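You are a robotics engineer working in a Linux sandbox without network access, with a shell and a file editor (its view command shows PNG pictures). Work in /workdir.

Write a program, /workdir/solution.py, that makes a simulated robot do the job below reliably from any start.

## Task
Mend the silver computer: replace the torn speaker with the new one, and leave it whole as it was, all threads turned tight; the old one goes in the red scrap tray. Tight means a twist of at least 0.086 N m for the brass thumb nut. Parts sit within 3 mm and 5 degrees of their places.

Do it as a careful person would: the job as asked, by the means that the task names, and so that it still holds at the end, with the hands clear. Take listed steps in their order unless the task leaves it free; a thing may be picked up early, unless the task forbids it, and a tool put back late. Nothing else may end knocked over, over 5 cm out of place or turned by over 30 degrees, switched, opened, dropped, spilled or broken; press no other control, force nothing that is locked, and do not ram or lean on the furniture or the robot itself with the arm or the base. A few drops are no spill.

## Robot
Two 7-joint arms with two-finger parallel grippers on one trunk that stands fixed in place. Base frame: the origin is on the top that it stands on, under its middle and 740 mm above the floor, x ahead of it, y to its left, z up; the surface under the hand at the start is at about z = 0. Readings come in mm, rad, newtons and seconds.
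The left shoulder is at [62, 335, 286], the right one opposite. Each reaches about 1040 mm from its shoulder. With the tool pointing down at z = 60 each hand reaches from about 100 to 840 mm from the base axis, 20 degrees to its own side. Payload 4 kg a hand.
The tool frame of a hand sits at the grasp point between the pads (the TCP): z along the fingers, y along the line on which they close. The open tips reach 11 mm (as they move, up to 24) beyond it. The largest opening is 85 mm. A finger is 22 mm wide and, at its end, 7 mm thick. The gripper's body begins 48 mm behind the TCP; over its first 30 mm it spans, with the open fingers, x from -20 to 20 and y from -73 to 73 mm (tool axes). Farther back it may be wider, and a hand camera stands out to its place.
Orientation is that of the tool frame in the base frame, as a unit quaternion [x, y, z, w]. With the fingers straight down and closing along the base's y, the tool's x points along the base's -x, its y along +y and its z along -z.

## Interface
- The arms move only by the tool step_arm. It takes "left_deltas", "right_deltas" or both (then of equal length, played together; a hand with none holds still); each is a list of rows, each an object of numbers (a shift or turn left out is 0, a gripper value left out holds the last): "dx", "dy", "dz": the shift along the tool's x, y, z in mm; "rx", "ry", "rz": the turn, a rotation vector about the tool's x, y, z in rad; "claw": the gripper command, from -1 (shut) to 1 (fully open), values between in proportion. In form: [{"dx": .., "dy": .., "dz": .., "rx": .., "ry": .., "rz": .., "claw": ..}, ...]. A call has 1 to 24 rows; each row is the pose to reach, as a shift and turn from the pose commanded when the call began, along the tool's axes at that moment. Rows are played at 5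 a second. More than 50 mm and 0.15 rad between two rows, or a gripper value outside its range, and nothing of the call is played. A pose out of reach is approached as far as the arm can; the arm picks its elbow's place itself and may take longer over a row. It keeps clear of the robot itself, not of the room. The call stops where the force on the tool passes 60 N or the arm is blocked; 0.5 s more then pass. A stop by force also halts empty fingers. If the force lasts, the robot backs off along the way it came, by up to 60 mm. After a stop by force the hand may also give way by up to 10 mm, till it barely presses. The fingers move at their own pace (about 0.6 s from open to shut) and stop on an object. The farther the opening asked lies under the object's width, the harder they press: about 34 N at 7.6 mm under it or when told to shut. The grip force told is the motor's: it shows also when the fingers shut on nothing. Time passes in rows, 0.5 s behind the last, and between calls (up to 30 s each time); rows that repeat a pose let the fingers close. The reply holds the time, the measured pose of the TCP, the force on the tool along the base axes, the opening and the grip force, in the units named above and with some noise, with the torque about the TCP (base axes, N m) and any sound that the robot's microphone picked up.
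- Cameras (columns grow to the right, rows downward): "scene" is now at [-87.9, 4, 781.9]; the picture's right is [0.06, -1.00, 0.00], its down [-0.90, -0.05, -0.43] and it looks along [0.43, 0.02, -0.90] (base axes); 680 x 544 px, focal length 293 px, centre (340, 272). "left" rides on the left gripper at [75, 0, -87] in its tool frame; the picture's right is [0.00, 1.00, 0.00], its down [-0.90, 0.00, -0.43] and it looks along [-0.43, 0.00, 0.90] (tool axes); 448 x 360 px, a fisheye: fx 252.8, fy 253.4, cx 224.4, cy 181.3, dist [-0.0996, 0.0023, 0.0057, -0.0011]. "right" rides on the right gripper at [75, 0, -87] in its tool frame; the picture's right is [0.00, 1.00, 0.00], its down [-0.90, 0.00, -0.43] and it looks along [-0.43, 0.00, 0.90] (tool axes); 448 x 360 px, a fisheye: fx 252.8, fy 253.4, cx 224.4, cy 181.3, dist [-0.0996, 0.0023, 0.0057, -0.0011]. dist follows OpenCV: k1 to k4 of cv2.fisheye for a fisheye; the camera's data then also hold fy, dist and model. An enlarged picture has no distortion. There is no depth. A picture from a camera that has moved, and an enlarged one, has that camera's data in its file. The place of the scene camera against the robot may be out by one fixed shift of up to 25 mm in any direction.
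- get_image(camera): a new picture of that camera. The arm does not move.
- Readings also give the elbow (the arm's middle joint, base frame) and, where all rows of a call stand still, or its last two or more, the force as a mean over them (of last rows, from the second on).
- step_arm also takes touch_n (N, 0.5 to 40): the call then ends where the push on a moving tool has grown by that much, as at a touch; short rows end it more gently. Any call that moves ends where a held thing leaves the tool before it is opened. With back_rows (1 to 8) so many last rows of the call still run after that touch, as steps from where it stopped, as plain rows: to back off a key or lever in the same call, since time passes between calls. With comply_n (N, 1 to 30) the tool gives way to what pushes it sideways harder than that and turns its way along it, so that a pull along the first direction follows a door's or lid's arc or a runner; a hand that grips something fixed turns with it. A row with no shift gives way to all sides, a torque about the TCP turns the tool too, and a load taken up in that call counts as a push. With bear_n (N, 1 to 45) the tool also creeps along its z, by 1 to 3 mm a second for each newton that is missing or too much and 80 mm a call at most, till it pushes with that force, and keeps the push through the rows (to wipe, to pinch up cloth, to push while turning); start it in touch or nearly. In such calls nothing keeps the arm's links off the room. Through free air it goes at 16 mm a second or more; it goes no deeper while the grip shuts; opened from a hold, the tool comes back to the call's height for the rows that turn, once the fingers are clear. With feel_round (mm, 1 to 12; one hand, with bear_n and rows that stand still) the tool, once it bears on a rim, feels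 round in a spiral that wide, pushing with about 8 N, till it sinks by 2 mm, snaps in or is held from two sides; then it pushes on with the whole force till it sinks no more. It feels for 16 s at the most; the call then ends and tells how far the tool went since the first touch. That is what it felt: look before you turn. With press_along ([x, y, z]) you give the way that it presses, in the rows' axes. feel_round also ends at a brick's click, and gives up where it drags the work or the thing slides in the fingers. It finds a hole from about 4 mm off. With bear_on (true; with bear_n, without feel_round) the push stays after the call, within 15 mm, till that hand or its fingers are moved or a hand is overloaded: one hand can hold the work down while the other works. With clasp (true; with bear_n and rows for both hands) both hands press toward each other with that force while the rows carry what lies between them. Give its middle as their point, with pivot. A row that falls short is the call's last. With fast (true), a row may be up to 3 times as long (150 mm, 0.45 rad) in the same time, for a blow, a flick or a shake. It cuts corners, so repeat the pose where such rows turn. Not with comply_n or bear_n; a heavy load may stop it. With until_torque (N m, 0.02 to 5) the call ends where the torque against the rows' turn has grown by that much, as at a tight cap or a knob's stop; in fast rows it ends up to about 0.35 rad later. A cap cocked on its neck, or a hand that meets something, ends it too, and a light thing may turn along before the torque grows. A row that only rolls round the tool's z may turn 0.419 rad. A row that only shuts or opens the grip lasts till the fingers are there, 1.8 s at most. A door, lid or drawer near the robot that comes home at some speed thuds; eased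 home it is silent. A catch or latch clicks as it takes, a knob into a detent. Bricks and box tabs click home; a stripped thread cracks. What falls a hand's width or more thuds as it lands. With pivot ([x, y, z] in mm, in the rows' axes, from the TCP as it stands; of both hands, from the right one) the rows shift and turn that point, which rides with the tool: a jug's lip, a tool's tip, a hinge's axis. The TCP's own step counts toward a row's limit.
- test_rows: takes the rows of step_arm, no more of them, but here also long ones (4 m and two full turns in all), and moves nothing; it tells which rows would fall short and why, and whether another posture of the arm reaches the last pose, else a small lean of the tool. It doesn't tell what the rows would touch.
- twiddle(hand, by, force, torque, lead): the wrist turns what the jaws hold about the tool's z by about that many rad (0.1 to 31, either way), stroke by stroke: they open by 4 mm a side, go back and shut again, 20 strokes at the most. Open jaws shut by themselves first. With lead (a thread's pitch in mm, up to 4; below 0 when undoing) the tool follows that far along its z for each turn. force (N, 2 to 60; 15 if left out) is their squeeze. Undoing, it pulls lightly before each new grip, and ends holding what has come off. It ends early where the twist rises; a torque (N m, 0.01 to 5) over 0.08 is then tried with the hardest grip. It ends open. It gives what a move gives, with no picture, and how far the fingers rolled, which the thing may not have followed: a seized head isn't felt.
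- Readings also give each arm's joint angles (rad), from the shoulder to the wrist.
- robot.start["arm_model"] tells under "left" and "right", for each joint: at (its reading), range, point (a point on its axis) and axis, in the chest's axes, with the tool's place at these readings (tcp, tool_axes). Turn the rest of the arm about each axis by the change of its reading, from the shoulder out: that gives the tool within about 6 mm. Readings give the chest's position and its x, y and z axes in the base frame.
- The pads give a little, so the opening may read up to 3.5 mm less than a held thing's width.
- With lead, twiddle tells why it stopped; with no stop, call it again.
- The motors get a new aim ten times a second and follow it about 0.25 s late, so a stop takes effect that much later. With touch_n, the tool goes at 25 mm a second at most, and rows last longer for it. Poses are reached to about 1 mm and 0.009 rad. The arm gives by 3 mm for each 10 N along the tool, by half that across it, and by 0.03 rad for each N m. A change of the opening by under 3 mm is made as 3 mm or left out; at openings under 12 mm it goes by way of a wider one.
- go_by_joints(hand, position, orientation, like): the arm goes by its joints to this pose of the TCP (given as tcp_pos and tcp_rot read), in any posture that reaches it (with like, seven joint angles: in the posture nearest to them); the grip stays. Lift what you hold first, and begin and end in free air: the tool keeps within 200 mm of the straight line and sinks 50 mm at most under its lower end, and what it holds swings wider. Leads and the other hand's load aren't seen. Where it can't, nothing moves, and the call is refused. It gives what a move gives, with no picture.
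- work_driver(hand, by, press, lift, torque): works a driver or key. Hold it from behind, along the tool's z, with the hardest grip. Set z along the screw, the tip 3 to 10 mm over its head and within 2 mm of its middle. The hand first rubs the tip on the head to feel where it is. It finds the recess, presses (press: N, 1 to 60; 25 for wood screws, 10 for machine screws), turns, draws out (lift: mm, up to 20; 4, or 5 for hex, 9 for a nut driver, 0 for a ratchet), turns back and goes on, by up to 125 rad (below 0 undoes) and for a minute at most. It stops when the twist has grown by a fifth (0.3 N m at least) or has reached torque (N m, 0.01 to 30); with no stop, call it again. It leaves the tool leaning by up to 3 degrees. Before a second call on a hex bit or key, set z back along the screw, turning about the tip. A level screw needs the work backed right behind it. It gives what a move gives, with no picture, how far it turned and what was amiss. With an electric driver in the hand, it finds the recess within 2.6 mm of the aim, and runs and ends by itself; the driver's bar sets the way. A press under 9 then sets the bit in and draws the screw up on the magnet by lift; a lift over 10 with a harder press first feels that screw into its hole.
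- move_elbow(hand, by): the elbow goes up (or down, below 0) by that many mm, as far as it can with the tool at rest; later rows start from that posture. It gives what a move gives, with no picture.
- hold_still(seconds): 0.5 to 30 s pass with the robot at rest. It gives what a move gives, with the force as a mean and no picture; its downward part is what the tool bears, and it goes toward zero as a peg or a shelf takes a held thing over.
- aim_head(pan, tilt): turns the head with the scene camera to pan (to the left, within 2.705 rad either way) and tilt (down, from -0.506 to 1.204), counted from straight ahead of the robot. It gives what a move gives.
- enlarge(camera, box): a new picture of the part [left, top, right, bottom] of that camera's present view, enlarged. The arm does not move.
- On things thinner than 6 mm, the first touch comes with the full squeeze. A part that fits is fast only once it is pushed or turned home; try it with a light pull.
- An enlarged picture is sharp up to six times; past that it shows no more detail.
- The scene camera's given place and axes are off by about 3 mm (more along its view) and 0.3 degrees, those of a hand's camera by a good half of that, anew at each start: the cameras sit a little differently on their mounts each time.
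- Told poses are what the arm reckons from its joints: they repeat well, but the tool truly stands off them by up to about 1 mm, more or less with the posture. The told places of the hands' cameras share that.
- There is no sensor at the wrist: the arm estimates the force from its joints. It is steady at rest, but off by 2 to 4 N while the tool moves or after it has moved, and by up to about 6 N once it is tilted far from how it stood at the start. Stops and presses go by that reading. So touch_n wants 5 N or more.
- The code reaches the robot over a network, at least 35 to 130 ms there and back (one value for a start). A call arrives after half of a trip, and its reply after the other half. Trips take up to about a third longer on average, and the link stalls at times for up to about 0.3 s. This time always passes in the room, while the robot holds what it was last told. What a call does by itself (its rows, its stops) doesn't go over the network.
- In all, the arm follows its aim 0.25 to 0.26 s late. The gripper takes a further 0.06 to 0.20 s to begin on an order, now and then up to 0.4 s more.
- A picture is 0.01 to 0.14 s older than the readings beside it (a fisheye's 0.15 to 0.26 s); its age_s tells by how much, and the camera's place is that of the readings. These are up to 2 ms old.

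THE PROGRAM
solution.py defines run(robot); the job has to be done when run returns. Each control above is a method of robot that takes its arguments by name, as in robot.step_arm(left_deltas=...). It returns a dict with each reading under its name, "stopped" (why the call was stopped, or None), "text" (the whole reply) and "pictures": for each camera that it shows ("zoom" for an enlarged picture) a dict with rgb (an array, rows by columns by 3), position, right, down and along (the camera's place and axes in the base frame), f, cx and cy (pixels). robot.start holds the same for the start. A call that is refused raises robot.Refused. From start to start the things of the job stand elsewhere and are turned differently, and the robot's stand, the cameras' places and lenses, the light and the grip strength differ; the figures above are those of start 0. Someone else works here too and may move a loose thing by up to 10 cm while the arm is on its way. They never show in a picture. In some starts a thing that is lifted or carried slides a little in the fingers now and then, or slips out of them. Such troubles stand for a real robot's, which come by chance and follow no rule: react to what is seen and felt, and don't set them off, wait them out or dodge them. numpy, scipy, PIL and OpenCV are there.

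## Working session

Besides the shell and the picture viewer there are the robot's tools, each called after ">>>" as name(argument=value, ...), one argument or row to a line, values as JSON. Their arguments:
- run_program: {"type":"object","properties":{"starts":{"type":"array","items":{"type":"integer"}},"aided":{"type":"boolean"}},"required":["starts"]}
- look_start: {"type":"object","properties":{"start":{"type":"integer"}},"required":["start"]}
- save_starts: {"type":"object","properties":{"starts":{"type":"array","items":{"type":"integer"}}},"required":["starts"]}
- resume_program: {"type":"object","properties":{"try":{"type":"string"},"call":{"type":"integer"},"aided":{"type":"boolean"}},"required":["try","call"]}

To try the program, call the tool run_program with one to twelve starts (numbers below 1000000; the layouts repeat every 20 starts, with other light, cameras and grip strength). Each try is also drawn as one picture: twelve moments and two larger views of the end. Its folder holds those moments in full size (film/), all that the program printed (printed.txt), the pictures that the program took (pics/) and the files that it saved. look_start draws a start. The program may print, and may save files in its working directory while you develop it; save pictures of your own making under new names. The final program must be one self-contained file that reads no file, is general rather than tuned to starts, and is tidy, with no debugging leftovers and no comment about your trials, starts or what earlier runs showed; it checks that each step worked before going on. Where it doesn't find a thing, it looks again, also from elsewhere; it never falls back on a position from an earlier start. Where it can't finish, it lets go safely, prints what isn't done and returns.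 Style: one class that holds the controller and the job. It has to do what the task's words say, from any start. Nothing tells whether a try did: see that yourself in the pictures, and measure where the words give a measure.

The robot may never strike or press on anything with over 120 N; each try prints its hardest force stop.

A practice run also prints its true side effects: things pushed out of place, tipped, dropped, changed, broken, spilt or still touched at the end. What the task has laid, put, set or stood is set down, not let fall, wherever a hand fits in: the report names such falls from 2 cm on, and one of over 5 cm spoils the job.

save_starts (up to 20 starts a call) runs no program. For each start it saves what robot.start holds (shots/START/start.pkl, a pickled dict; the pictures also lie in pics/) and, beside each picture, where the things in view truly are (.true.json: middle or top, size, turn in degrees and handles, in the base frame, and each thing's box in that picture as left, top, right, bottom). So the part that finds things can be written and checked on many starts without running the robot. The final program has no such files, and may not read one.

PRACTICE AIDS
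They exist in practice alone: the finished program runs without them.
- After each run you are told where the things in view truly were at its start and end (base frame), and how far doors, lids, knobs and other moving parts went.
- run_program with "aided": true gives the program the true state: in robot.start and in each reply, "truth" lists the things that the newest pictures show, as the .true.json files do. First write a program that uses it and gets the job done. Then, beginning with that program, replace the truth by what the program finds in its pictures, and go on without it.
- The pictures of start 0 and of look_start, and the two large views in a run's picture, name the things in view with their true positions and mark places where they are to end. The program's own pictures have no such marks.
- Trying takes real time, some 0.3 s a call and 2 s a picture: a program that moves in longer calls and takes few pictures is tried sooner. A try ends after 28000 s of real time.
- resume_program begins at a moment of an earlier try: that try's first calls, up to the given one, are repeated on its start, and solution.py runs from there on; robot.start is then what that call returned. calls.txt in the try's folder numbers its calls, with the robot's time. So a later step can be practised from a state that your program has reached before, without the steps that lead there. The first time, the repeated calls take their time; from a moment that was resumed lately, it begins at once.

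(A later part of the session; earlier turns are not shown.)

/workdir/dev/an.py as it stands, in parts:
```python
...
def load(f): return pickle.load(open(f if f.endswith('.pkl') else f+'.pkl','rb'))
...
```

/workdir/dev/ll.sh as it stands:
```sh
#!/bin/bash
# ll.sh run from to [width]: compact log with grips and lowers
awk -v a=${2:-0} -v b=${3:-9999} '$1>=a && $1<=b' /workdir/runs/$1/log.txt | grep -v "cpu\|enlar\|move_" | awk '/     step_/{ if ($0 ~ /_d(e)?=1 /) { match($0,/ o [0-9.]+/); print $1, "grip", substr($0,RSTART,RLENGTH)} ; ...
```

```bash
cd /workdir && cat src/b_geo.py src/d_vis.py; cat dev/dbg.py; cat dev/exp.sh; cat dev/e21.py dev/e22.py 2>/dev/null
```

```text
# ---------------------------------------------------------------- poses


def frame(x=0.0, y=0.0, z=0.0, yaw=0.0):
    """The pose of a level thing."""
    return rigid((x, y, z), (0, 0, np.radians(yaw)))


def rigid(shift, turn=(0, 0, 0)):
    """The pose made of a shift and a rotation vector."""
    pose = np.eye(4)
    pose[:3, :3] = Rotation.from_rotvec(turn).as_matrix()
    pose[:3, 3] = shift
    return pose


def turn_of(pose):
    return Rotation.from_matrix(pose[:3, :3]).as_rotvec()


def yaw_of(pose):
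    """The turn about the vertical; the y axis tells it for a level thing and for the tool alike."""
    return np.degrees(np.arctan2(-pose[0, 1], pose[1, 1]))


def tilt_of(pose):
    return np.degrees(np.arccos(min(1.0, abs(pose[2, 2]))))


def wrap(angle, period=360.0):
    return (angle + period / 2) % period - period / 2


def carry(pose, points):
    return np.asarray(points, float) @ pose[:3, :3].T + pose[:3, 3]


def raised(pose, by):
    return frame(z=by) @ pose


def at_height(pose, z):
    return raised(pose, z - pose[2, 3])


def levelled(pose, z):
    return frame(pose[0, 3], pose[1, 3], z, yaw_of(pose))


def apart(a, b):
    """The level distance between two poses."""
    return np.linalg.norm(a[:2, 3] - b[:2, 3])


def unit(vectors):
    return vectors / np.linalg.norm(vectors, axis=-1, keepdims=True)


def tip(opening):
    """How far the fingertips reach beyond the TCP: they swing outward on links as they shut."""
    return np.sqrt(57.15 ** 2 - (opening / 2 - 5) ** 2) - 32.6


inv = np.linalg.inv
DOWN = np.diag([-1.0, 1.0, -1.0, 1.0])

# ---------------------------------------------------------------- shapes
# A shape is an array of edge samples: x, y, top, foot, the outward normal's x and y, and shade.
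# Each sample is a bit of an upright wall. What outlines it is its foot while it faces the camera
# and its top while it faces away; a mark on a flat face has both at one height.

DARK, LIGHT, EITHER = 1, -1, 0


def wall(x0, y0, x1, y1, top, foot, shade=EITHER, pitch=2.0):
    """A straight edge with the thing on its left."""
    start, run = np.array([x0, y0], float), np.array([x1 - x0, y1 - y0], float)
    count = max(1, round(np.linalg.norm(run) / pitch))
    normal = unit(np.array([run[1], -run[0]]))
    return np.array([[*(start + run * (i + 0.5) / count), top, foot, *normal, shade] for i in range(count)])


def ring(x, y, radius, top, foot, shade=EITHER, pitch=1.5, arc=(0, 360)):
    """A round edge; a hole has a radius below zero."""
    count = max(3, round(abs(radius) * np.radians(arc[1] - arc[0]) / pitch))
    angles = np.radians(arc[0] + (arc[1] - arc[0]) * (np.arange(count) + 0.5) / count)
    return np.array([[x + abs(radius) * c, y + abs(radius) * s, top, foot, np.sign(radius) * c, np.sign(radius) * s,
                      shade] for c, s in zip(np.cos(angles), np.sin(angles))])


def block(x0, y0, x1, y1, top, foot, shade=EITHER, corner=1.0, pitch=2.0):
    """The four sides of a box, without its corners."""
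    return np.vstack([wall(*ends, top, foot, shade, pitch) for ends in (
        (x0 + corner, y0, x1 - corner, y0), (x1, y0 + corner, x1, y1 - corner),
        (x1 - corner, y1, x0 + corner, y1), (x0, y1 - corner, x0, y0 + corner))])


def shifted(shape, by):
    return shape + [by[0], by[1], by[2], by[2], 0, 0, 0]


def upside_down(shape, height):
    """A shape of this height, turned onto its top; it has to be its own mirror image."""
    return np.column_stack([shape[:, :2], height - shape[:, [3, 2]], shape[:, 4:]])


def size_of(shape):
    return np.abs(shape[:, :2]).max()


def outside(shape, point):
    """How far a point lies outside the rectangle around a shape; inside, it is below zero."""
    return max(*(shape[:, :2].min(axis=0) - point[:2]), *(point[:2] - shape[:, :2].max(axis=0)))


def corners_of(shape):
    return np.vstack([shape[:, :3], shape[:, [0, 1, 3]]])


# ---------------------------------------------------------------- seeing


def camera_of(picture):
    """The told pose of a picture's camera."""
    pose = np.eye(4)
    axes = np.column_stack([picture['right'], picture['down'], picture['along']])
    pose[:3, :3] = Rotation.from_matrix(axes).as_matrix()
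    pose[:3, 3] = picture['position']
    return pose


def make_view(picture, camera, tool=None, opening=None):
    """A picture with its camera's pose; where the fingers are in it, it is marked as hidden."""
    pixels = cv2.GaussianBlur(picture['rgb'].astype(np.float32), (0, 0), 0.7)
    view = SimpleNamespace(picture=picture, pixels=pixels, camera=camera, tool=tool, white=np.percentile(pixels, 90),
                           hidden=np.zeros(pixels.shape[:2], np.uint8))
    if tool is not None:
        end, half = tip(opening), opening / 2
        for side in (-1, 1):
            pad = [(11, half - 0.3, end), (11, half + 7.5, end), (11, half - 0.3, end - 38), (11, half + 12, end - 12),
                   (11, half + 16, end - 38)]
            links = [(17, half + 3, end - 42), (14, half + 18, end - 33), (14, 70, -52), (20, min(half + 3, 13), -70)]
            for limb in (pad, links):
                hide(view, carry(tool, [(x * front, y * side, z) for x, y, z in limb for front in (-1, 1)]))
        hide(view, carry(tool, [(x, y, z) for x in (-20, 20) for y in (-40, 40) for z in (-48, -70)]))
    return view


def tint_of(view, colours, tint):
    return np.log(colours / np.float32(view.white) + 0.12) @ np.float32(tint[:3]) + tint[3]


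def in_tint(view, tint):
    """The same view, in which only what has a tint is bright."""
    pixels = np.clip(tint_of(view, view.pixels, tint), 0.15, 0.55) * 400
    return SimpleNamespace(**{**vars(view), 'pixels': np.dstack([pixels] * 3)})


def hide(view, points):
    """Marks what lies behind the convex body around these points as hidden."""
    between = np.linspace(0, 1, 4)[:, None, None, None]
    sparse = points[::max(1, len(points) // 12)]
    points = np.vstack([points, (between * sparse[:, None] + (1 - between) * sparse[None]).reshape(-1, 3)])
    outline = cv2.convexHull(np.round(np.clip(project(view, points), -5000, 5000)).astype(np.int32))
    cv2.fillConvexPoly(view.hidden, outline, 1)


def project(view, points):
    """The columns and rows at which points of the base frame show."""
    local = (np.asarray(points, float) - view.camera[:3, 3]) @ view.camera[:3, :3]
    lens, across = view.picture, np.hypot(local[..., 0], local[..., 1]) + 1e-9
    if 'dist' in lens:
        angle = np.minimum(np.arctan2(across, local[..., 2]), 1.7)
        scale = angle * np.polyval([*lens['dist'][::-1], 1], angle ** 2) / across
    else:
        scale = 1 / np.maximum(local[..., 2], 1.0)
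    focal = [lens['f'], lens.get('fy', lens['f'])]
    return local[..., :2] * scale[..., None] * focal + [lens['cx'] - 0.5, lens['cy'] - 0.5]


def sample(view, points, pixels=None):
    """The colours at a two-dimensional array of points, and whether each point can be seen."""
    places = project(view, points).astype(np.float32)
    colours = cv2.remap(view.pixels if pixels is None else pixels, places, None, cv2.INTER_LINEAR,
                        borderMode=cv2.BORDER_REPLICATE)
    return colours, cv2.remap(view.hidden, places, None, cv2.INTER_NEAREST, borderValue=1) == 0


def pixel_size(view, point):
    """The width in mm that a pixel covers at a point."""
    step = project(view, point + view.camera[:3, 0]) - project(view, point)
    return 1 / np.maximum(np.linalg.norm(step, axis=-1), 1e-3)


def outline_of(view, shape, pose):
    """The points of a shape that outline it for this camera, and their normals."""
    normals = np.column_stack([shape[:, 4:6], np.zeros(len(shape))]) @ pose[:3, :3].T
    tops, feet = carry(pose, shape[:, :3]), carry(pose, shape[:, [0, 1, 3]])
    facing = np.sum((view.camera[:3, 3] - tops) * normals, axis=1) > 0
    return np.where(facing[:, None], feet, tops), normals


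def edge_directions(view, centre, z, half, step):
    """A level map of the edges around a centre: twice their normal's angle, as a complex number."""
    fine = step / 2
    line = np.arange(-2 * half, 2 * half + 1) * fine
    x, y = np.meshgrid(centre[0] + line, centre[1] + line, indexing='ij')
    blur = 0.5 * fine / pixel_size(view, np.array([centre[0], centre[1], z]))
    pixels = cv2.GaussianBlur(view.pixels, (0, 0), min(blur, 6)) if blur > 0.7 else view.pixels
    colours, seen = sample(view, np.dstack([x, y, np.full_like(x, z)]), pixels)
    colours = np.log(colours + 25)
    slope = (cv2.Sobel(colours, -1, 0, 1) + 1j * cv2.Sobel(colours, -1, 1, 0)) / 8
    square = slope ** 2 * cv2.erode(seen.astype(np.uint8), np.ones((3, 3)))[..., None]
    real, imag, power = (cv2.GaussianBlur(part.sum(axis=2), (0, 0), 1.0)[::2, ::2]
                         for part in (square.real, square.imag, np.abs(square)))
    return (real + 1j * imag) / (power + 0.003)


def tint_at(view, tint, points):
    """How strongly a two-dimensional array of points shows a tint; unseen points count as not at all."""
    colours, seen = sample(view, points)
    return tint_of(view, colours, tint) * seen


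def has_tint(view, thing, pose):
    """Whether a thing's spots that are in sight show its tint: a pale thing nearly all, another a third.

    A pale thing may lie in the hand's shadow, so it has to look pale only while it is being sought.
    """
    if thing.tint is None or (thing.tint is PALE and not thing.lost):
        return True
    tints = tint_at(view, thing.tint, carry(pose, thing.spots)[None])
    return np.sum(tints > 0.15) >= max(1, (0.8 if thing.tint is PALE else 0.3) * np.count_nonzero(tints))


def search(view, thing, around, reach, turn, step, count):
    """The poses within a reach and a turn of a given one at which a thing matches the picture best."""
    shape = thing.shape[::max(1, len(thing.shape) // 110)]
    centre = around[:3, 3]
    radii = np.hypot(shape[:, 0], shape[:, 1])
    span = int(np.ceil(reach / step))
    half, width = span + int(radii.max() / step) + 12, 2 * span + 1
    turns = int(np.ceil(np.radians(turn) * np.sqrt(np.mean(radii ** 2)) / step))
    maps, best, best_yaw = {}, np.full((width, width), -1.0), np.zeros((width, width))
    if thing.tint is not None:
        line = np.arange(-half, half + 1) * step
        level = np.dstack(np.broadcast_arrays(line[:, None], line, thing.spots[0][2])) + centre
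        tinted = np.clip(cv2.dilate(tint_at(view, thing.tint, level), np.ones((3, 3))) / 0.2, 0.3, 1)
    for yaw in np.linspace(-turn, turn, 2 * turns + 1):
        points, normals = outline_of(view, shape, around @ frame(yaw=yaw))
        cells = np.round((points[:, :2] - centre[:2]) / step).astype(int) + half - span
        phases = (unit(normals[:, :2]) @ [1, -1j]).astype(np.complex64) ** 2
        total = np.zeros((width, width), np.complex64)
        for (i, j), layer, phase in zip(cells, np.round(points[:, 2] / (2 * step)), phases):
            if layer not in maps:
                maps[layer] = edge_directions(view, centre, 2 * step * layer, half, step)
            total += phase * maps[layer][i:i + width, j:j + width]
        if thing.tint is not None:
            cells = np.round((carry(around @ frame(yaw=yaw), thing.spots) - centre)[:, :2] / step).astype(int)
            total *= np.mean([tinted[i:i + width, j:j + width] for i, j in cells + half - span], axis=0)
        better = total.real / len(shape) > best
        best[better], best_yaw[better] = total.real[better] / len(shape), yaw
    peaks = np.argwhere(best >= cv2.dilate(best, np.ones((5, 5))))
    peaks = sorted(peaks, key=lambda cell: -best[tuple(cell)])[:count]
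    return [frame(*((cell - span) * step)) @ around @ frame(yaw=best_yaw[tuple(cell)]) for cell in peaks]


def measure(view, shape, pose, reach):
    """For each sample in sight: how far across the line of sight the picture's edge lies from it."""
    points, normals = outline_of(view, shape, pose)
    tangents = np.cross(pose[:3, 2], normals)
    across = unit(np.cross(points - view.camera[:3, 3], tangents))
    across *= np.sign(np.sum(across * normals, axis=1))[:, None]
    sizes = pixel_size(view, points)
    in_sight = sample(view, points[None])[1][0]
    step = max(0.06, 0.5 * np.median(sizes[in_sight])) if in_sight.any() else 1.0
    half = max(3, int(np.ceil(reach / step)))
    offsets = np.arange(-half - 3, half + 4) * step
    lines = points[:, None] + offsets[:, None] * across[:, None]
    colours = sum(sample(view, lines + along * step * tangents[:, None])[0] for along in (-3, 0, 3)) / 3
    slope = colours[:, 4:] - colours[:, :-4]
    strength = np.linalg.norm(slope, axis=2)
    left, middle, right = strength[:, :-2], strength[:, 1:-1], strength[:, 2:]
    contrast = middle / (colours[:, 3:-3].mean(axis=2) + 30)
    right_way = slope[:, 1:-1].sum(axis=2) * shape[:, 6:7] >= 0
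    peak = (middle >= left) & (middle > right) & (contrast > 0.06) & right_way
    merit = peak * contrast / (contrast + 0.25) * np.exp(-(offsets[3:-3] / (half * step)) ** 2)
    pick = np.arange(len(shape)), merit.argmax(axis=1)
    curve = np.minimum(left[pick] - 2 * middle[pick] + right[pick], -1e-6)
    gap = offsets[3:-3][pick[1]] + step * np.clip((left[pick] - right[pick]) / (2 * curve), -0.5, 0.5)
    return SimpleNamespace(points=points, across=across, gap=gap, in_sight=in_sight,
                           found=in_sight & (merit[pick] > 0), noise=0.1 + 0.35 * sizes)


def motion_terms(edges, pose):
    """How the gaps that were found close with a shift and a turn along the axes of a pose."""
    across = edges.across[edges.found] @ pose[:3, :3]
    arms = (edges.points[edges.found] - pose[:3, 3]) @ pose[:3, :3]
    return np.hstack([across, np.cross(arms, across)])


def solve(terms, gaps, noise, drift, slack, reach):
    """The robust least-squares step; drift is how far the unknowns have left what was expected."""
    step, prior = np.zeros(terms.shape[1]), 1 / np.asarray(slack, float) ** 2
    for width in (reach, reach / 2, reach / 4, reach / 4):
        misfit = (gaps - terms @ step) / (noise + width)
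        weights = min(1, 40 / max(1, len(gaps))) / (noise * (1 + misfit ** 2)) ** 2
        step = np.linalg.solve(terms.T * weights @ terms + np.diag(prior), terms.T * weights @ gaps - prior * drift)
    return step


def joined(measured, name):
    return np.concatenate([getattr(edges, name)[edges.found] for edges in measured])


def refine(views, shape, pose, slack, reach=1.6):
    """Fits a shape to the pictures, within a slack along and about each of its own axes.

    Gives the pose, the share of the shape that is in sight, and the share of that which matches:
    in all, and among the edges of the direction that matches worst.
    """
    drift = np.zeros(6)
    for width in (reach, reach, reach / 2, 0.6, 0.5):
        measured = [measure(view, shape, pose, width) for view in views]
        terms = np.vstack([motion_terms(edges, pose) for edges in measured])
        step = solve(terms, joined(measured, 'gap'), joined(measured, 'noise'), drift, slack, width)
        pose, drift = pose @ rigid(step[:3], step[3:]), drift + step
    close = np.abs(joined(measured, 'gap') - terms @ step) < 0.1 + 1.5 * joined(measured, 'noise')
    matched = np.vstack([shape[edges.found, 4:6] for edges in measured])[close]
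    shown = np.vstack([shape[edges.in_sight, 4:6] for edges in measured])
    shares = np.linalg.solve(shown.T @ shown + 2 * np.eye(2), matched.T @ matched + np.eye(2))
    return SimpleNamespace(pose=pose, seen=max(edges.in_sight.mean() for edges in measured),
                           match=len(matched) / max(1, len(shown)), worst=np.linalg.eigvals(shares).real.min())


def along_sight(view, pose, z):
    """A pose, moved along the camera's line of sight to a height."""
    ray = pose[:3, 3] - view.camera[:3, 3]
    return frame(*(ray / ray[2] * (z - pose[2, 3]))) @ pose


def look_alikes(view, shape, pose):
    """Poses at other heights and tilts, in which a shape looks about the same to this camera."""
    tilts = [np.zeros(3)] + [angle * axis for angle in (-0.45, -0.2, 0.2, 0.45) for axis in np.eye(3)[:2]]
    fits = [refine([view], shape, pose @ rigid((0, 0, 0), tilt), (5, 5, 8, 0.03, 0.03, 0.1), 4.0) for tilt in tilts]
    return [along_sight(view, fit.pose, z) for fit in fits if fit.match > 0.45 for z in range(0, 40, 5)]



# ======== development only
import pickle, time, traceback, random
def fmt(p): return 'None' if p is None else f'({p[0,3]:.1f},{p[1,3]:.1f},{p[2,3]:.1f} y{yaw_of(p):.1f} t{tilt_of(p):.1f})'
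NAMES={'torn speaker':'torn speaker','new speaker':'new speaker','bracket':'speaker bracket','near thumb nut':'brass thumb nut','far thumb nut':'brass thumb nut','guard':'green speaker guard','link':'white speaker link','computer':'silver computer','scrap tray':'red scrap tray'}
DROP=0; ODDS={'bracket':0.7,'torn speaker':0.7,'new speaker':0.7,None:0.08}
class Debug(SpeakerRepair):
    def __init__(s, robot):
        s.f=open('log.txt','w'); s.n=0; s.t0=time.time(); s.views=[]; s.truth=[]; s.drops={}; s.rng=random.Random(int(sum(robot.start['pictures']['right']['rgb'][100:110].ravel().tolist())))
        super().__init__(robot)
    def log(s,*a): print(f"{s.n:4d} {s.readings['time_s']:6.1f}",*a,file=s.f,flush=True)
    def call(s,control,**kw):
        s.n+=1
        if s.n>2500 or time.time()-s.t0>LIMIT: print('budget used up'); raise SystemExit
        r=super().call(control,**kw)
        if control=='get_image': s.truth=r.get('truth') or []
        e=[l[:230] for l in r['text'].split('\n') if not l.startswith(('left_','right_','left joints','right joints','chest','head','time','truth'))]
        if control!='get_image':
            o={k:(len(v) if k.endswith('deltas') else v) for k,v in kw.items()}
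            s.log('   ',control[:5],' '.join(f'{k[:7]}={v}' for k,v in o.items()),fmt(s.tool),'F',s.readings[s.hand+'_contact_force'],'o',s.opening,s.arm(),'|'.join(e).replace('the force on the tool changed by as much as was asked; the commanded pose','TOUCH'))
        return r
    def arm(s):
        S=np.append(SHOULDERS[s.hand],286); W=carry(s.tool,[0,0,-310]); E=np.array(s.readings[s.hand+'_elbow'])
        a=unit(W-S); up=unit(np.array([0,0,1])-a*a[2]); e=E-S
        return f"sw{np.degrees(np.arctan2(e@np.cross(a,up),e@up)):.0f} ey{E[1]:.0f} J"+','.join(f'{np.degrees(j):.0f}' for j in s.readings[s.hand+'_joint angles'])
    def true(s,thing,pose):
        c=[t for t in s.truth if t['name']==NAMES.get(thing.name) and 'centre' in t]
        if not c or pose is None: return ''
        t=min(c,key=lambda t:np.hypot(*(np.array(t['centre'][:2])-pose[:2,3])))
        q=frame(*t['centre'][:2],t['foot_top_z'][0],t['yaw']+90)
        if thing is s.computer: q=q@frame(-58,-59,-8)
        h=t['size'][2]/2*(thing is not s.computer)
        d=carry(pose,[0,0,h])-q[:3,3]; d[2]=pose[2,3]-q[2,3] if t['tilt']<2 else carry(pose,[0,0,h])[2]-t['centre'][2]
        return f"TRUE {fmt(q)} tilt {t['tilt']} ERR {d[0]:.1f} {d[1]:.1f} {d[2]:.1f} {wrap(yaw_of(pose)-yaw_of(q),2*thing.spin or 1e-3):.1f}"
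    def look(s):
        s.vn=len(s.views); s.views.append(None); view=super().look()
        pickle.dump(dict(picture=view.picture,camera=view.camera,tool=view.tool,opening=s.opening,truth=s.truth),open(f'v{s.vn:03d}.pkl','wb'))
        return view
    def keep(s,kind,thing,before,fit,**more):
        with open('fits.pkl','ab') as f: pickle.dump(dict(n=s.vn,kind=kind,name=thing.name,stance=thing.stance,before=before,fit=fit and vars(fit),seated=[p.name for p in s.parts if p.seated],load=s.load and (s.load.name,s.load.held),poses={t.name:t.pose for t in [s.computer,s.tray,*s.parts]},**more),f)
        p=fit.pose if fit else before
        s.log(f'v{s.vn} {kind} {thing.name}'+(' '+thing.stance.upper())*(thing.stance!='upright'), (f'{fmt(fit.pose)} seen {fit.seen:.2f} match {fit.match:.2f}' if fit else 'NOT FOUND'), s.true(thing,p))
    def spot(s,thing,view,*a):
        b=thing.pose; fit=None
        try: fit=super().spot(thing,view,*a); return fit
        finally: s.keep('spot',thing,b,fit)
    def sight(s,thing,views):
        b=thing.pose; t=time.process_time(); fit=super().sight(thing,views); s.keep('sight',thing,b,fit); s.log(f'      cpu {time.process_time()-t:.1f}'); return fit
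    def measure_load(s,view):
        b=view.tool@s.load.held; fit=super().measure_load(view); s.keep('load',s.load,b,fit)
        d=s.load.held@s.load.hold.pose; s.log('      in hand',np.round(d[:3,3],1),np.round(np.degrees(turn_of(d)),1)); return fit
    def lower(s,goal,*a,**k):
        g=super().lower(goal,*a,**k); s.log(f'  lower gap {g:.1f} off {np.round(s.tool[:2,3]-goal[:2,3],1)}'); return g
    def choose_hold(s,part,misses,o):
        h=super().choose_hold(part,misses,o); s.log('  hold',s.hand,fmt(h.pose),h.width,'misses',misses,'crowd',crowding(h,part.pose@h.pose,o)); return h
    def drag(s,part,shift,o):
        s.log('  DRAG',shift.round()); super().drag(part,shift,o)
    def face_of_link(s):
        f=super().face_of_link(); cv2.imwrite(f'face{s.vn:03d}.png',np.clip(f[...,::-1]*220,0,255).astype(np.uint8))
        if s.label is not None: s.log('  label',[round(float(cv2.matchTemplate(f[::w,::w].mean(axis=2),s.label,cv2.TM_CCOEFF_NORMED).max()),2) for w in (1,-1)],'brass',round(float(np.mean((lambda y:y>np.median(y)+0.15)(np.log(f+0.12)@BRASS[:3]))),2))
        return f
    def follow(s,poses,opening=None,**o):
        if DROP and s.load and not o and opening is None and len(poses)>3 and apart(poses[0],poses[-1])>60 and s.drops.get(s.load.name,0)<DROP and s.rng.random()<ODDS.get(s.load.name,ODDS[None]):
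            s.drops[s.load.name]=s.drops.get(s.load.name,0)+1
            k=s.rng.randrange(0,min(len(poses)-2,20)); piece=poses[:k+2]
            rows=[dict(zip(('dx','dy','dz','rx','ry','rz'),map(float,[*q[:3,3],*turn_of(q)]))) for q in inv(s.aim)@np.array(piece)]
            for r in rows[k:]: r['claw']=(s.load.hold.width+8)/42.5-1
            s.log('DROP',s.load.name,fmt(poses[k]))
            part=s.load; s.load=None; s.play(rows,piece[-1]); s.load=part; s.let_go(); part.fallen,part.tried=True,False
            raise RuntimeError(f'the {part.name} was dropped on purpose')
        return super().follow(poses,opening,**o)
    def attempt(s,step,*a):
        s.log('=====',step.__name__,*[x.name for x in a],f'real {time.time()-s.t0:.0f}')
        if STOP and (step.__name__,*[x.name for x in a])==STOP: raise SystemExit
        def wrapped(*b):
            try: step(*b)
            except Exception as e: s.log('!!!!!',repr(e)[:200]); raise
        return super().attempt(wrapped,*a)
def run(robot):
    d=Debug(robot)
    try:
        if STOP=='exp': exp(d)
        else: d.run()
    except SystemExit: pass
    print('calls',d.n,'real',round(time.time()-d.t0))
#!/bin/bash
cd /workdir; dev/build.sh dev ${2:-900} "'exp'" >/dev/null; cat dev/$1.py >> solution.py; python3 -m pyflakes solution.py 2>/dev/null; python3 -c "import ast;ast.parse(open('solution.py').read())"

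def run(robot):
    l = robot.get_image(camera='left')['pictures']['left']
    r = robot.get_image(camera='right')
    robot.start = {**robot.start, **robot.hold_still(seconds=0.5), 'pictures': {'left': l, 'right': r['pictures']['right']}}
    d = Debug(robot)
    d.hand = 'right'; d.aim = d.tool
    at = frame(*d.tool[:2, 3], 30)
    fails=[0]
    def go(step,*a):
        fails[0]=0
        def counted(*b):
            try: step(*b)
            except (RuntimeError,d.robot.Refused):
                fails[0]+=1
                if fails[0]>6: raise SystemExit
                raise
        counted.__name__=step.__name__
        if not d.attempt(counted,*a): raise SystemExit
    try:
        for p in (*d.nuts, d.bracket): d.mark(p, False)
        go(d.survey)
        for p in d.nuts: p.pose = d.bench.pose @ p.park; p.lost = False
        d.new.pose = d.bench.pose @ frame(185, -271, 12); d.new.lost = False
        d.bracket.anchor = d.bracket.pose = at; d.bracket.lost = True
        go(d.seek, d.tray); go(d.fit, d.bracket); go(d.clear_hands); print('finished')
    except SystemExit: pass

DROP=6; ODDS={'bracket':0.75,None:0}
def exp(d):
    def go(step,*a):
        if not d.attempt(step,*a): raise SystemExit
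    go(d.survey); go(d.seek,d.tray,d.new)
    for p in d.covers[::-1]: go(d.take_off,p)
    while d.drops.get('bracket',0)<DROP and time.time()-d.t0<1100:
        go(d.fit,d.bracket); go(d.take_off,d.bracket)
    go(d.fit,d.bracket); go(d.clear_hands); print('finished',d.drops)
```

```bash
cd /workdir && cat dev/t17.py; cat dev/lb.sh; ls | head -50; ls tries 2>/dev/null | tail -12
```

```text
exec(open('/workdir/dev/tk.py').read())
import os
from multiprocessing import Pool
cv2.setNumThreads(1)
D=[]
for run in sorted(os.listdir('runs')):
    if run[:3] not in('036','040') or not os.path.exists(f'runs/{run}/fits.pkl'): continue
    for f in fits(run):
        if f['name']=='bracket' and f['kind'] in('sight','spot') and f['fit']:
            v=lv(run,f['n'])
            t=[t for t in v.truth or [] if t['name']=='speaker bracket' and 'centre' in t]
            if t and t[0]['tilt'] in(0,180) and apart(frame(*t[0]['centre']),f['fit']['pose'])<10: D.append((run,f['kind'],f['n'],t[0]))
def ends(x,top,foot,p): return np.vstack([wall(x*s,-5.5*s,x*s,5.5*s,top,foot,pitch=p) for s in(-1,1)])
UP=upside_down(BRACKET,8.2); UP2=UP.copy(); UP2[UP2[:,3]<0.01,3]=5.3
M={'up':BRACKET,'e22':np.vstack([BRACKET,ends(22,8.2,2.4,1)]),'e22t':np.vstack([BRACKET,ends(22,8.2,8.2,1)]),'e21':np.vstack([BRACKET,ends(21.3,8,2.4,1)]),'dn':UP,'dn2':UP2}
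def one(d):
    run,kind,n,t=d; z=t['foot_top_z'][0]; vs=[lv(run,n-k) for k in ((1,0) if kind=='sight' else (0,))]; out=[]
    for k,S in M.items():
        rs=[refine(vs,S,frame(*t['centre'][:2],z+dz,t['yaw']+90),sl,2.5) for dz,sl in((0,LYING),(0,FALLEN),(4,FALLEN),(-4,FALLEN))]
        b=max(rs[1:],key=lambda r:r.match); out+=[rs[0].match,rs[0].worst,b.match]
    return (kind,t['tilt'],round(z),out)
with Pool(2) as p: R=p.map(one,D)
print(' '*22,*[f'{k:^17}' for k in M])
for key in sorted({r[:3] for r in R}):
    Q=np.array([r[3] for r in R if r[:3]==key]); m=Q.mean(0)
    print(f'{str(key):20}',len(Q),*[f'{m[i]:.2f}/{m[i+1]:.2f} f{m[i+2]:.2f}  ' for i in range(0,len(m),3)])
#!/bin/bash
# lb.sh run from: short log of the recoveries
dev/ll.sh $1 ${2:-0} 9999 200 | grep -v "scrap tray\|computer\|in hand\|grip  o\|load \|^[0-9]* .*nut\|guard\|link" | sed 's/ bracket//; s/right //; s/misses/m/; s/ERR/E/; s/lower gap/gap/; s/ off \[.*//; s/(.the //; s/\.\([0-9]\)\([,) ]\)/\2/g' | grep -v "on purpose" | cut -c1-120
dev
old
pics
runs
shots
solution.py
src
start0
```

```bash
cd /workdir && dev/lb.sh 040_start171 140 | head -60; echo; dev/lb.sh 040_start168 150 | head -50; grep -n "" runs/040_start171/calls.txt | sed -n 155,170p | cut -c1-150
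```

```text
149   gap -0.6
152 ===== take_off real 457
156   gap -0.3
162 DROP (331,22,73 y180 t0)
168 v22 sight UPTURNED (328,45,8 y5 t0) 1.00 0.83 T(328,46) tilt 180 E 0 -0 -0 0.2
168   hold (0,0,26 y-180 t0) 12 m 0 crowd 12
170 v23 spot UPTURNED (328,45,8 y5 t0) 1.00 0.82 T(328,46) tilt 180 E 0 -0 -0 0.1
170   DRAG [ -0. -18.]
173   gap 1.7
175 !!!!! had to be dragged first')
179 v25 sight UPTURNED (328,45,8 y5 t0) 1.00 0.88 T(328,45) tilt 180 E 0 0 -0 0.1
179   hold (-3,-0,26 y-180 t0) 12 m 1 crowd 12
181 v26 spot UPTURNED (327,45,8 y5 t0) 1.00 0.81 T(328,45) tilt 180 E -0 0 -0 0.2
182   gap 16.6
182 !!!!! fingers met something on the way to the')
190 v28 sight UPTURNED (328,45,8 y5 t0) 1.00 0.88 T(328,45) tilt 180 E 0 -0 -0 0.1
190   hold (-14,0,26 y-180 t0) 12 m 2 crowd 12
192 v29 spot UPTURNED (328,45,8 y5 t0) 1.00 0.83 T(328,45) tilt 180 E -0 0 -0 0.1
192   DRAG [ -0. -18.]
195   gap 1.5
197 !!!!! had to be dragged first')
201 v31 sight (327,44,8 y6 t0) 1.00 0.66 T(328,45) tilt 180 E -0 -0 -0 1.1
201   hold (0,0,26 y-180 t0) 12 m 0 crowd 12
203 v32 spot (327,45,8 y4 t0) 1.00 0.64 T(328,45) tilt 180 E -0 0 -0 -0.5
203   DRAG [ -7. -17.]
206   gap 0.1
208 !!!!! had to be dragged first')
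212 v34 sight UPTURNED (328,44,8 y4 t0) 1.00 0.92 T(328,45) tilt 180 E 0 -0 -0 -0.1
212   hold (14,0,26 y-180 t0) 12 m 3 crowd 12
214 v35 spot UPTURNED (327,45,8 y5 t0) 1.00 0.77 T(328,45) tilt 180 E -0 0 -0 -0.0
215   gap 16.5
215 !!!!! fingers met something on the way to the')
220 v37 sight UPTURNED (327,44,8 y4 t0) 1.00 0.85 T(328,45) tilt 180 E -0 -0 -0 -0.1
220   hold (8,0,29 y-180 t17) 12 m 4 crowd 12
224 v38 spot UPTURNED (327,45,8 y4 t0) 1.00 0.78 T(328,45) tilt 180 E -0 0 -0 -0.2
224   DRAG [ -0. -18.]
227   gap 1.7
229 !!!!! had to be dragged first')
233 v40 sight (327,44,12 y4 t0) 1.00 0.87 T(328,45) tilt 180 E -0 -0 4 0.5
233   hold (-17,-0,26 y-180 t0) 12 m 1 crowd 12
234 !!!!! SystemError('budget used up')

150   hold (0,0,26 y-90 t0) 14 m 0 crowd 0
154   gap -0.3
161   gap -0.7
164 ===== take_off real 528
168   gap 0.1
174 DROP (380,-27,73 y179 t0)
180 v25 sight TOPPLED (520,16,0 y89 t0) 1.00 0.77 T(377,-1) tilt 95 E 143 17 -10 -90.2
182   gap 36.6
182 !!!!! had to be tipped onto its feet')
186 v27 sight UPTURNED (373,8,2 y0 t5) 1.00 0.63 T(377,-1) tilt 95 E -3 8 -7 0.1
186   hold (15,0,27 y-180 t17) 12 m 0 crowd 0
190 v28 spot UPTURNED (374,7,2 y-0 t5) 1.00 0.72 T(377,-1) tilt 95 E -2 7 -7 -0.1
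191   gap 22.6
191 !!!!! fingers met something on the way to the')
198 v30 sight (371,6,15 y-0 t5) 1.00 0.66 T(377,-1) tilt 95 E -5 6 5 -0.5
198   hold (0,0,26 y-180 t0) 12 m 0 crowd 0
200 v31 spot (373,6,12 y-0 t5) 1.00 0.73 T(377,-1) tilt 95 E -3 7 1 -0.1
203   gap 11.0
206 !!!!! fingers did not close on the')
214 v33 sight UPTURNED (432,77,10 y-90 t12) 0.82 0.71 T(377,-1) tilt 95 E 55 78 -0 89.4
214   hold (0,0,26 y0 t0) 12 m 0 crowd 0
218 v34 spot UPTURNED NOT FOUND T(377,-1) tilt 95 E 55 78 -0 89.4
218 !!!!! is not where it was')
224 v36 sight UPTURNED NOT FOUND T(377,-1) tilt 95 E 55 78 -0 89.4
228 v38 sight TOPPLED (381,-0,8 y0 t0) 1.00 0.93 T(377,-1) tilt 95 E 4 0 -2 -179.8
231   gap 0.3
233 !!!!! SystemError('budget used up')
155:155 343.1 s step_arm
156:156 345.2 s step_arm
157:157 346.4 s step_arm
158:158 348.2 s step_arm
159:159 349.3 s step_arm
160:160 352.6 s step_arm
161:161 355.1 s move_elbow
162:162 358.8 s step_arm
163:163 361.1 s step_arm
164:164 362.3 s step_arm
165:165 365.9 s step_arm
166:166 366.0 s get_image
167:167 367.8 s step_arm
168:168 367.8 s get_image
169:169 401.2 s step_arm
170:170 401.2 s get_image
```

```bash
cd /workdir && rm -f pics/m1.png && python3 - <<'E'
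import pickle,numpy as np,cv2
ims=[]
for r,n in(('040_start171',23),('040_start171',22),('040_start168',38),('040_start168',28)):
    v=pickle.load(open(f'runs/{r}/v{n:03d}.pkl','rb')); ims.append(cv2.resize(v['picture']['rgb'][...,::-1],None,fx=1.4,fy=1.4))
    print(r,n,[(t['name'],t.get('centre'),t.get('yaw'),t.get('tilt')) for t in v['truth'] if t['name'] in('silver computer','speaker bracket')])
cv2.imwrite('pics/m1.png',np.vstack([np.hstack(ims[:2]),np.hstack(ims[2:])]))
E
```

```text
040_start171 23 [('speaker bracket', [328.0, 46.0, 13.0], 95.0, 180), ('silver computer', [259.0, 239.0, 22.0], -90.0, 0)]
040_start171 22 [('speaker bracket', [328.0, 46.0, 13.0], 95.0, 180), ('silver computer', [259.0, 239.0, 22.0], -90.0, 0)]
040_start168 38 [('speaker bracket', [377.0, -1.0, 15.0], 90.0, 95), ('silver computer', [309.0, 189.0, 22.0], -90.0, 0)]
040_start168 28 [('speaker bracket', [377.0, -1.0, 15.0], 90.0, 95), ('silver computer', [309.0, 189.0, 22.0], -90.0, 0)]
```

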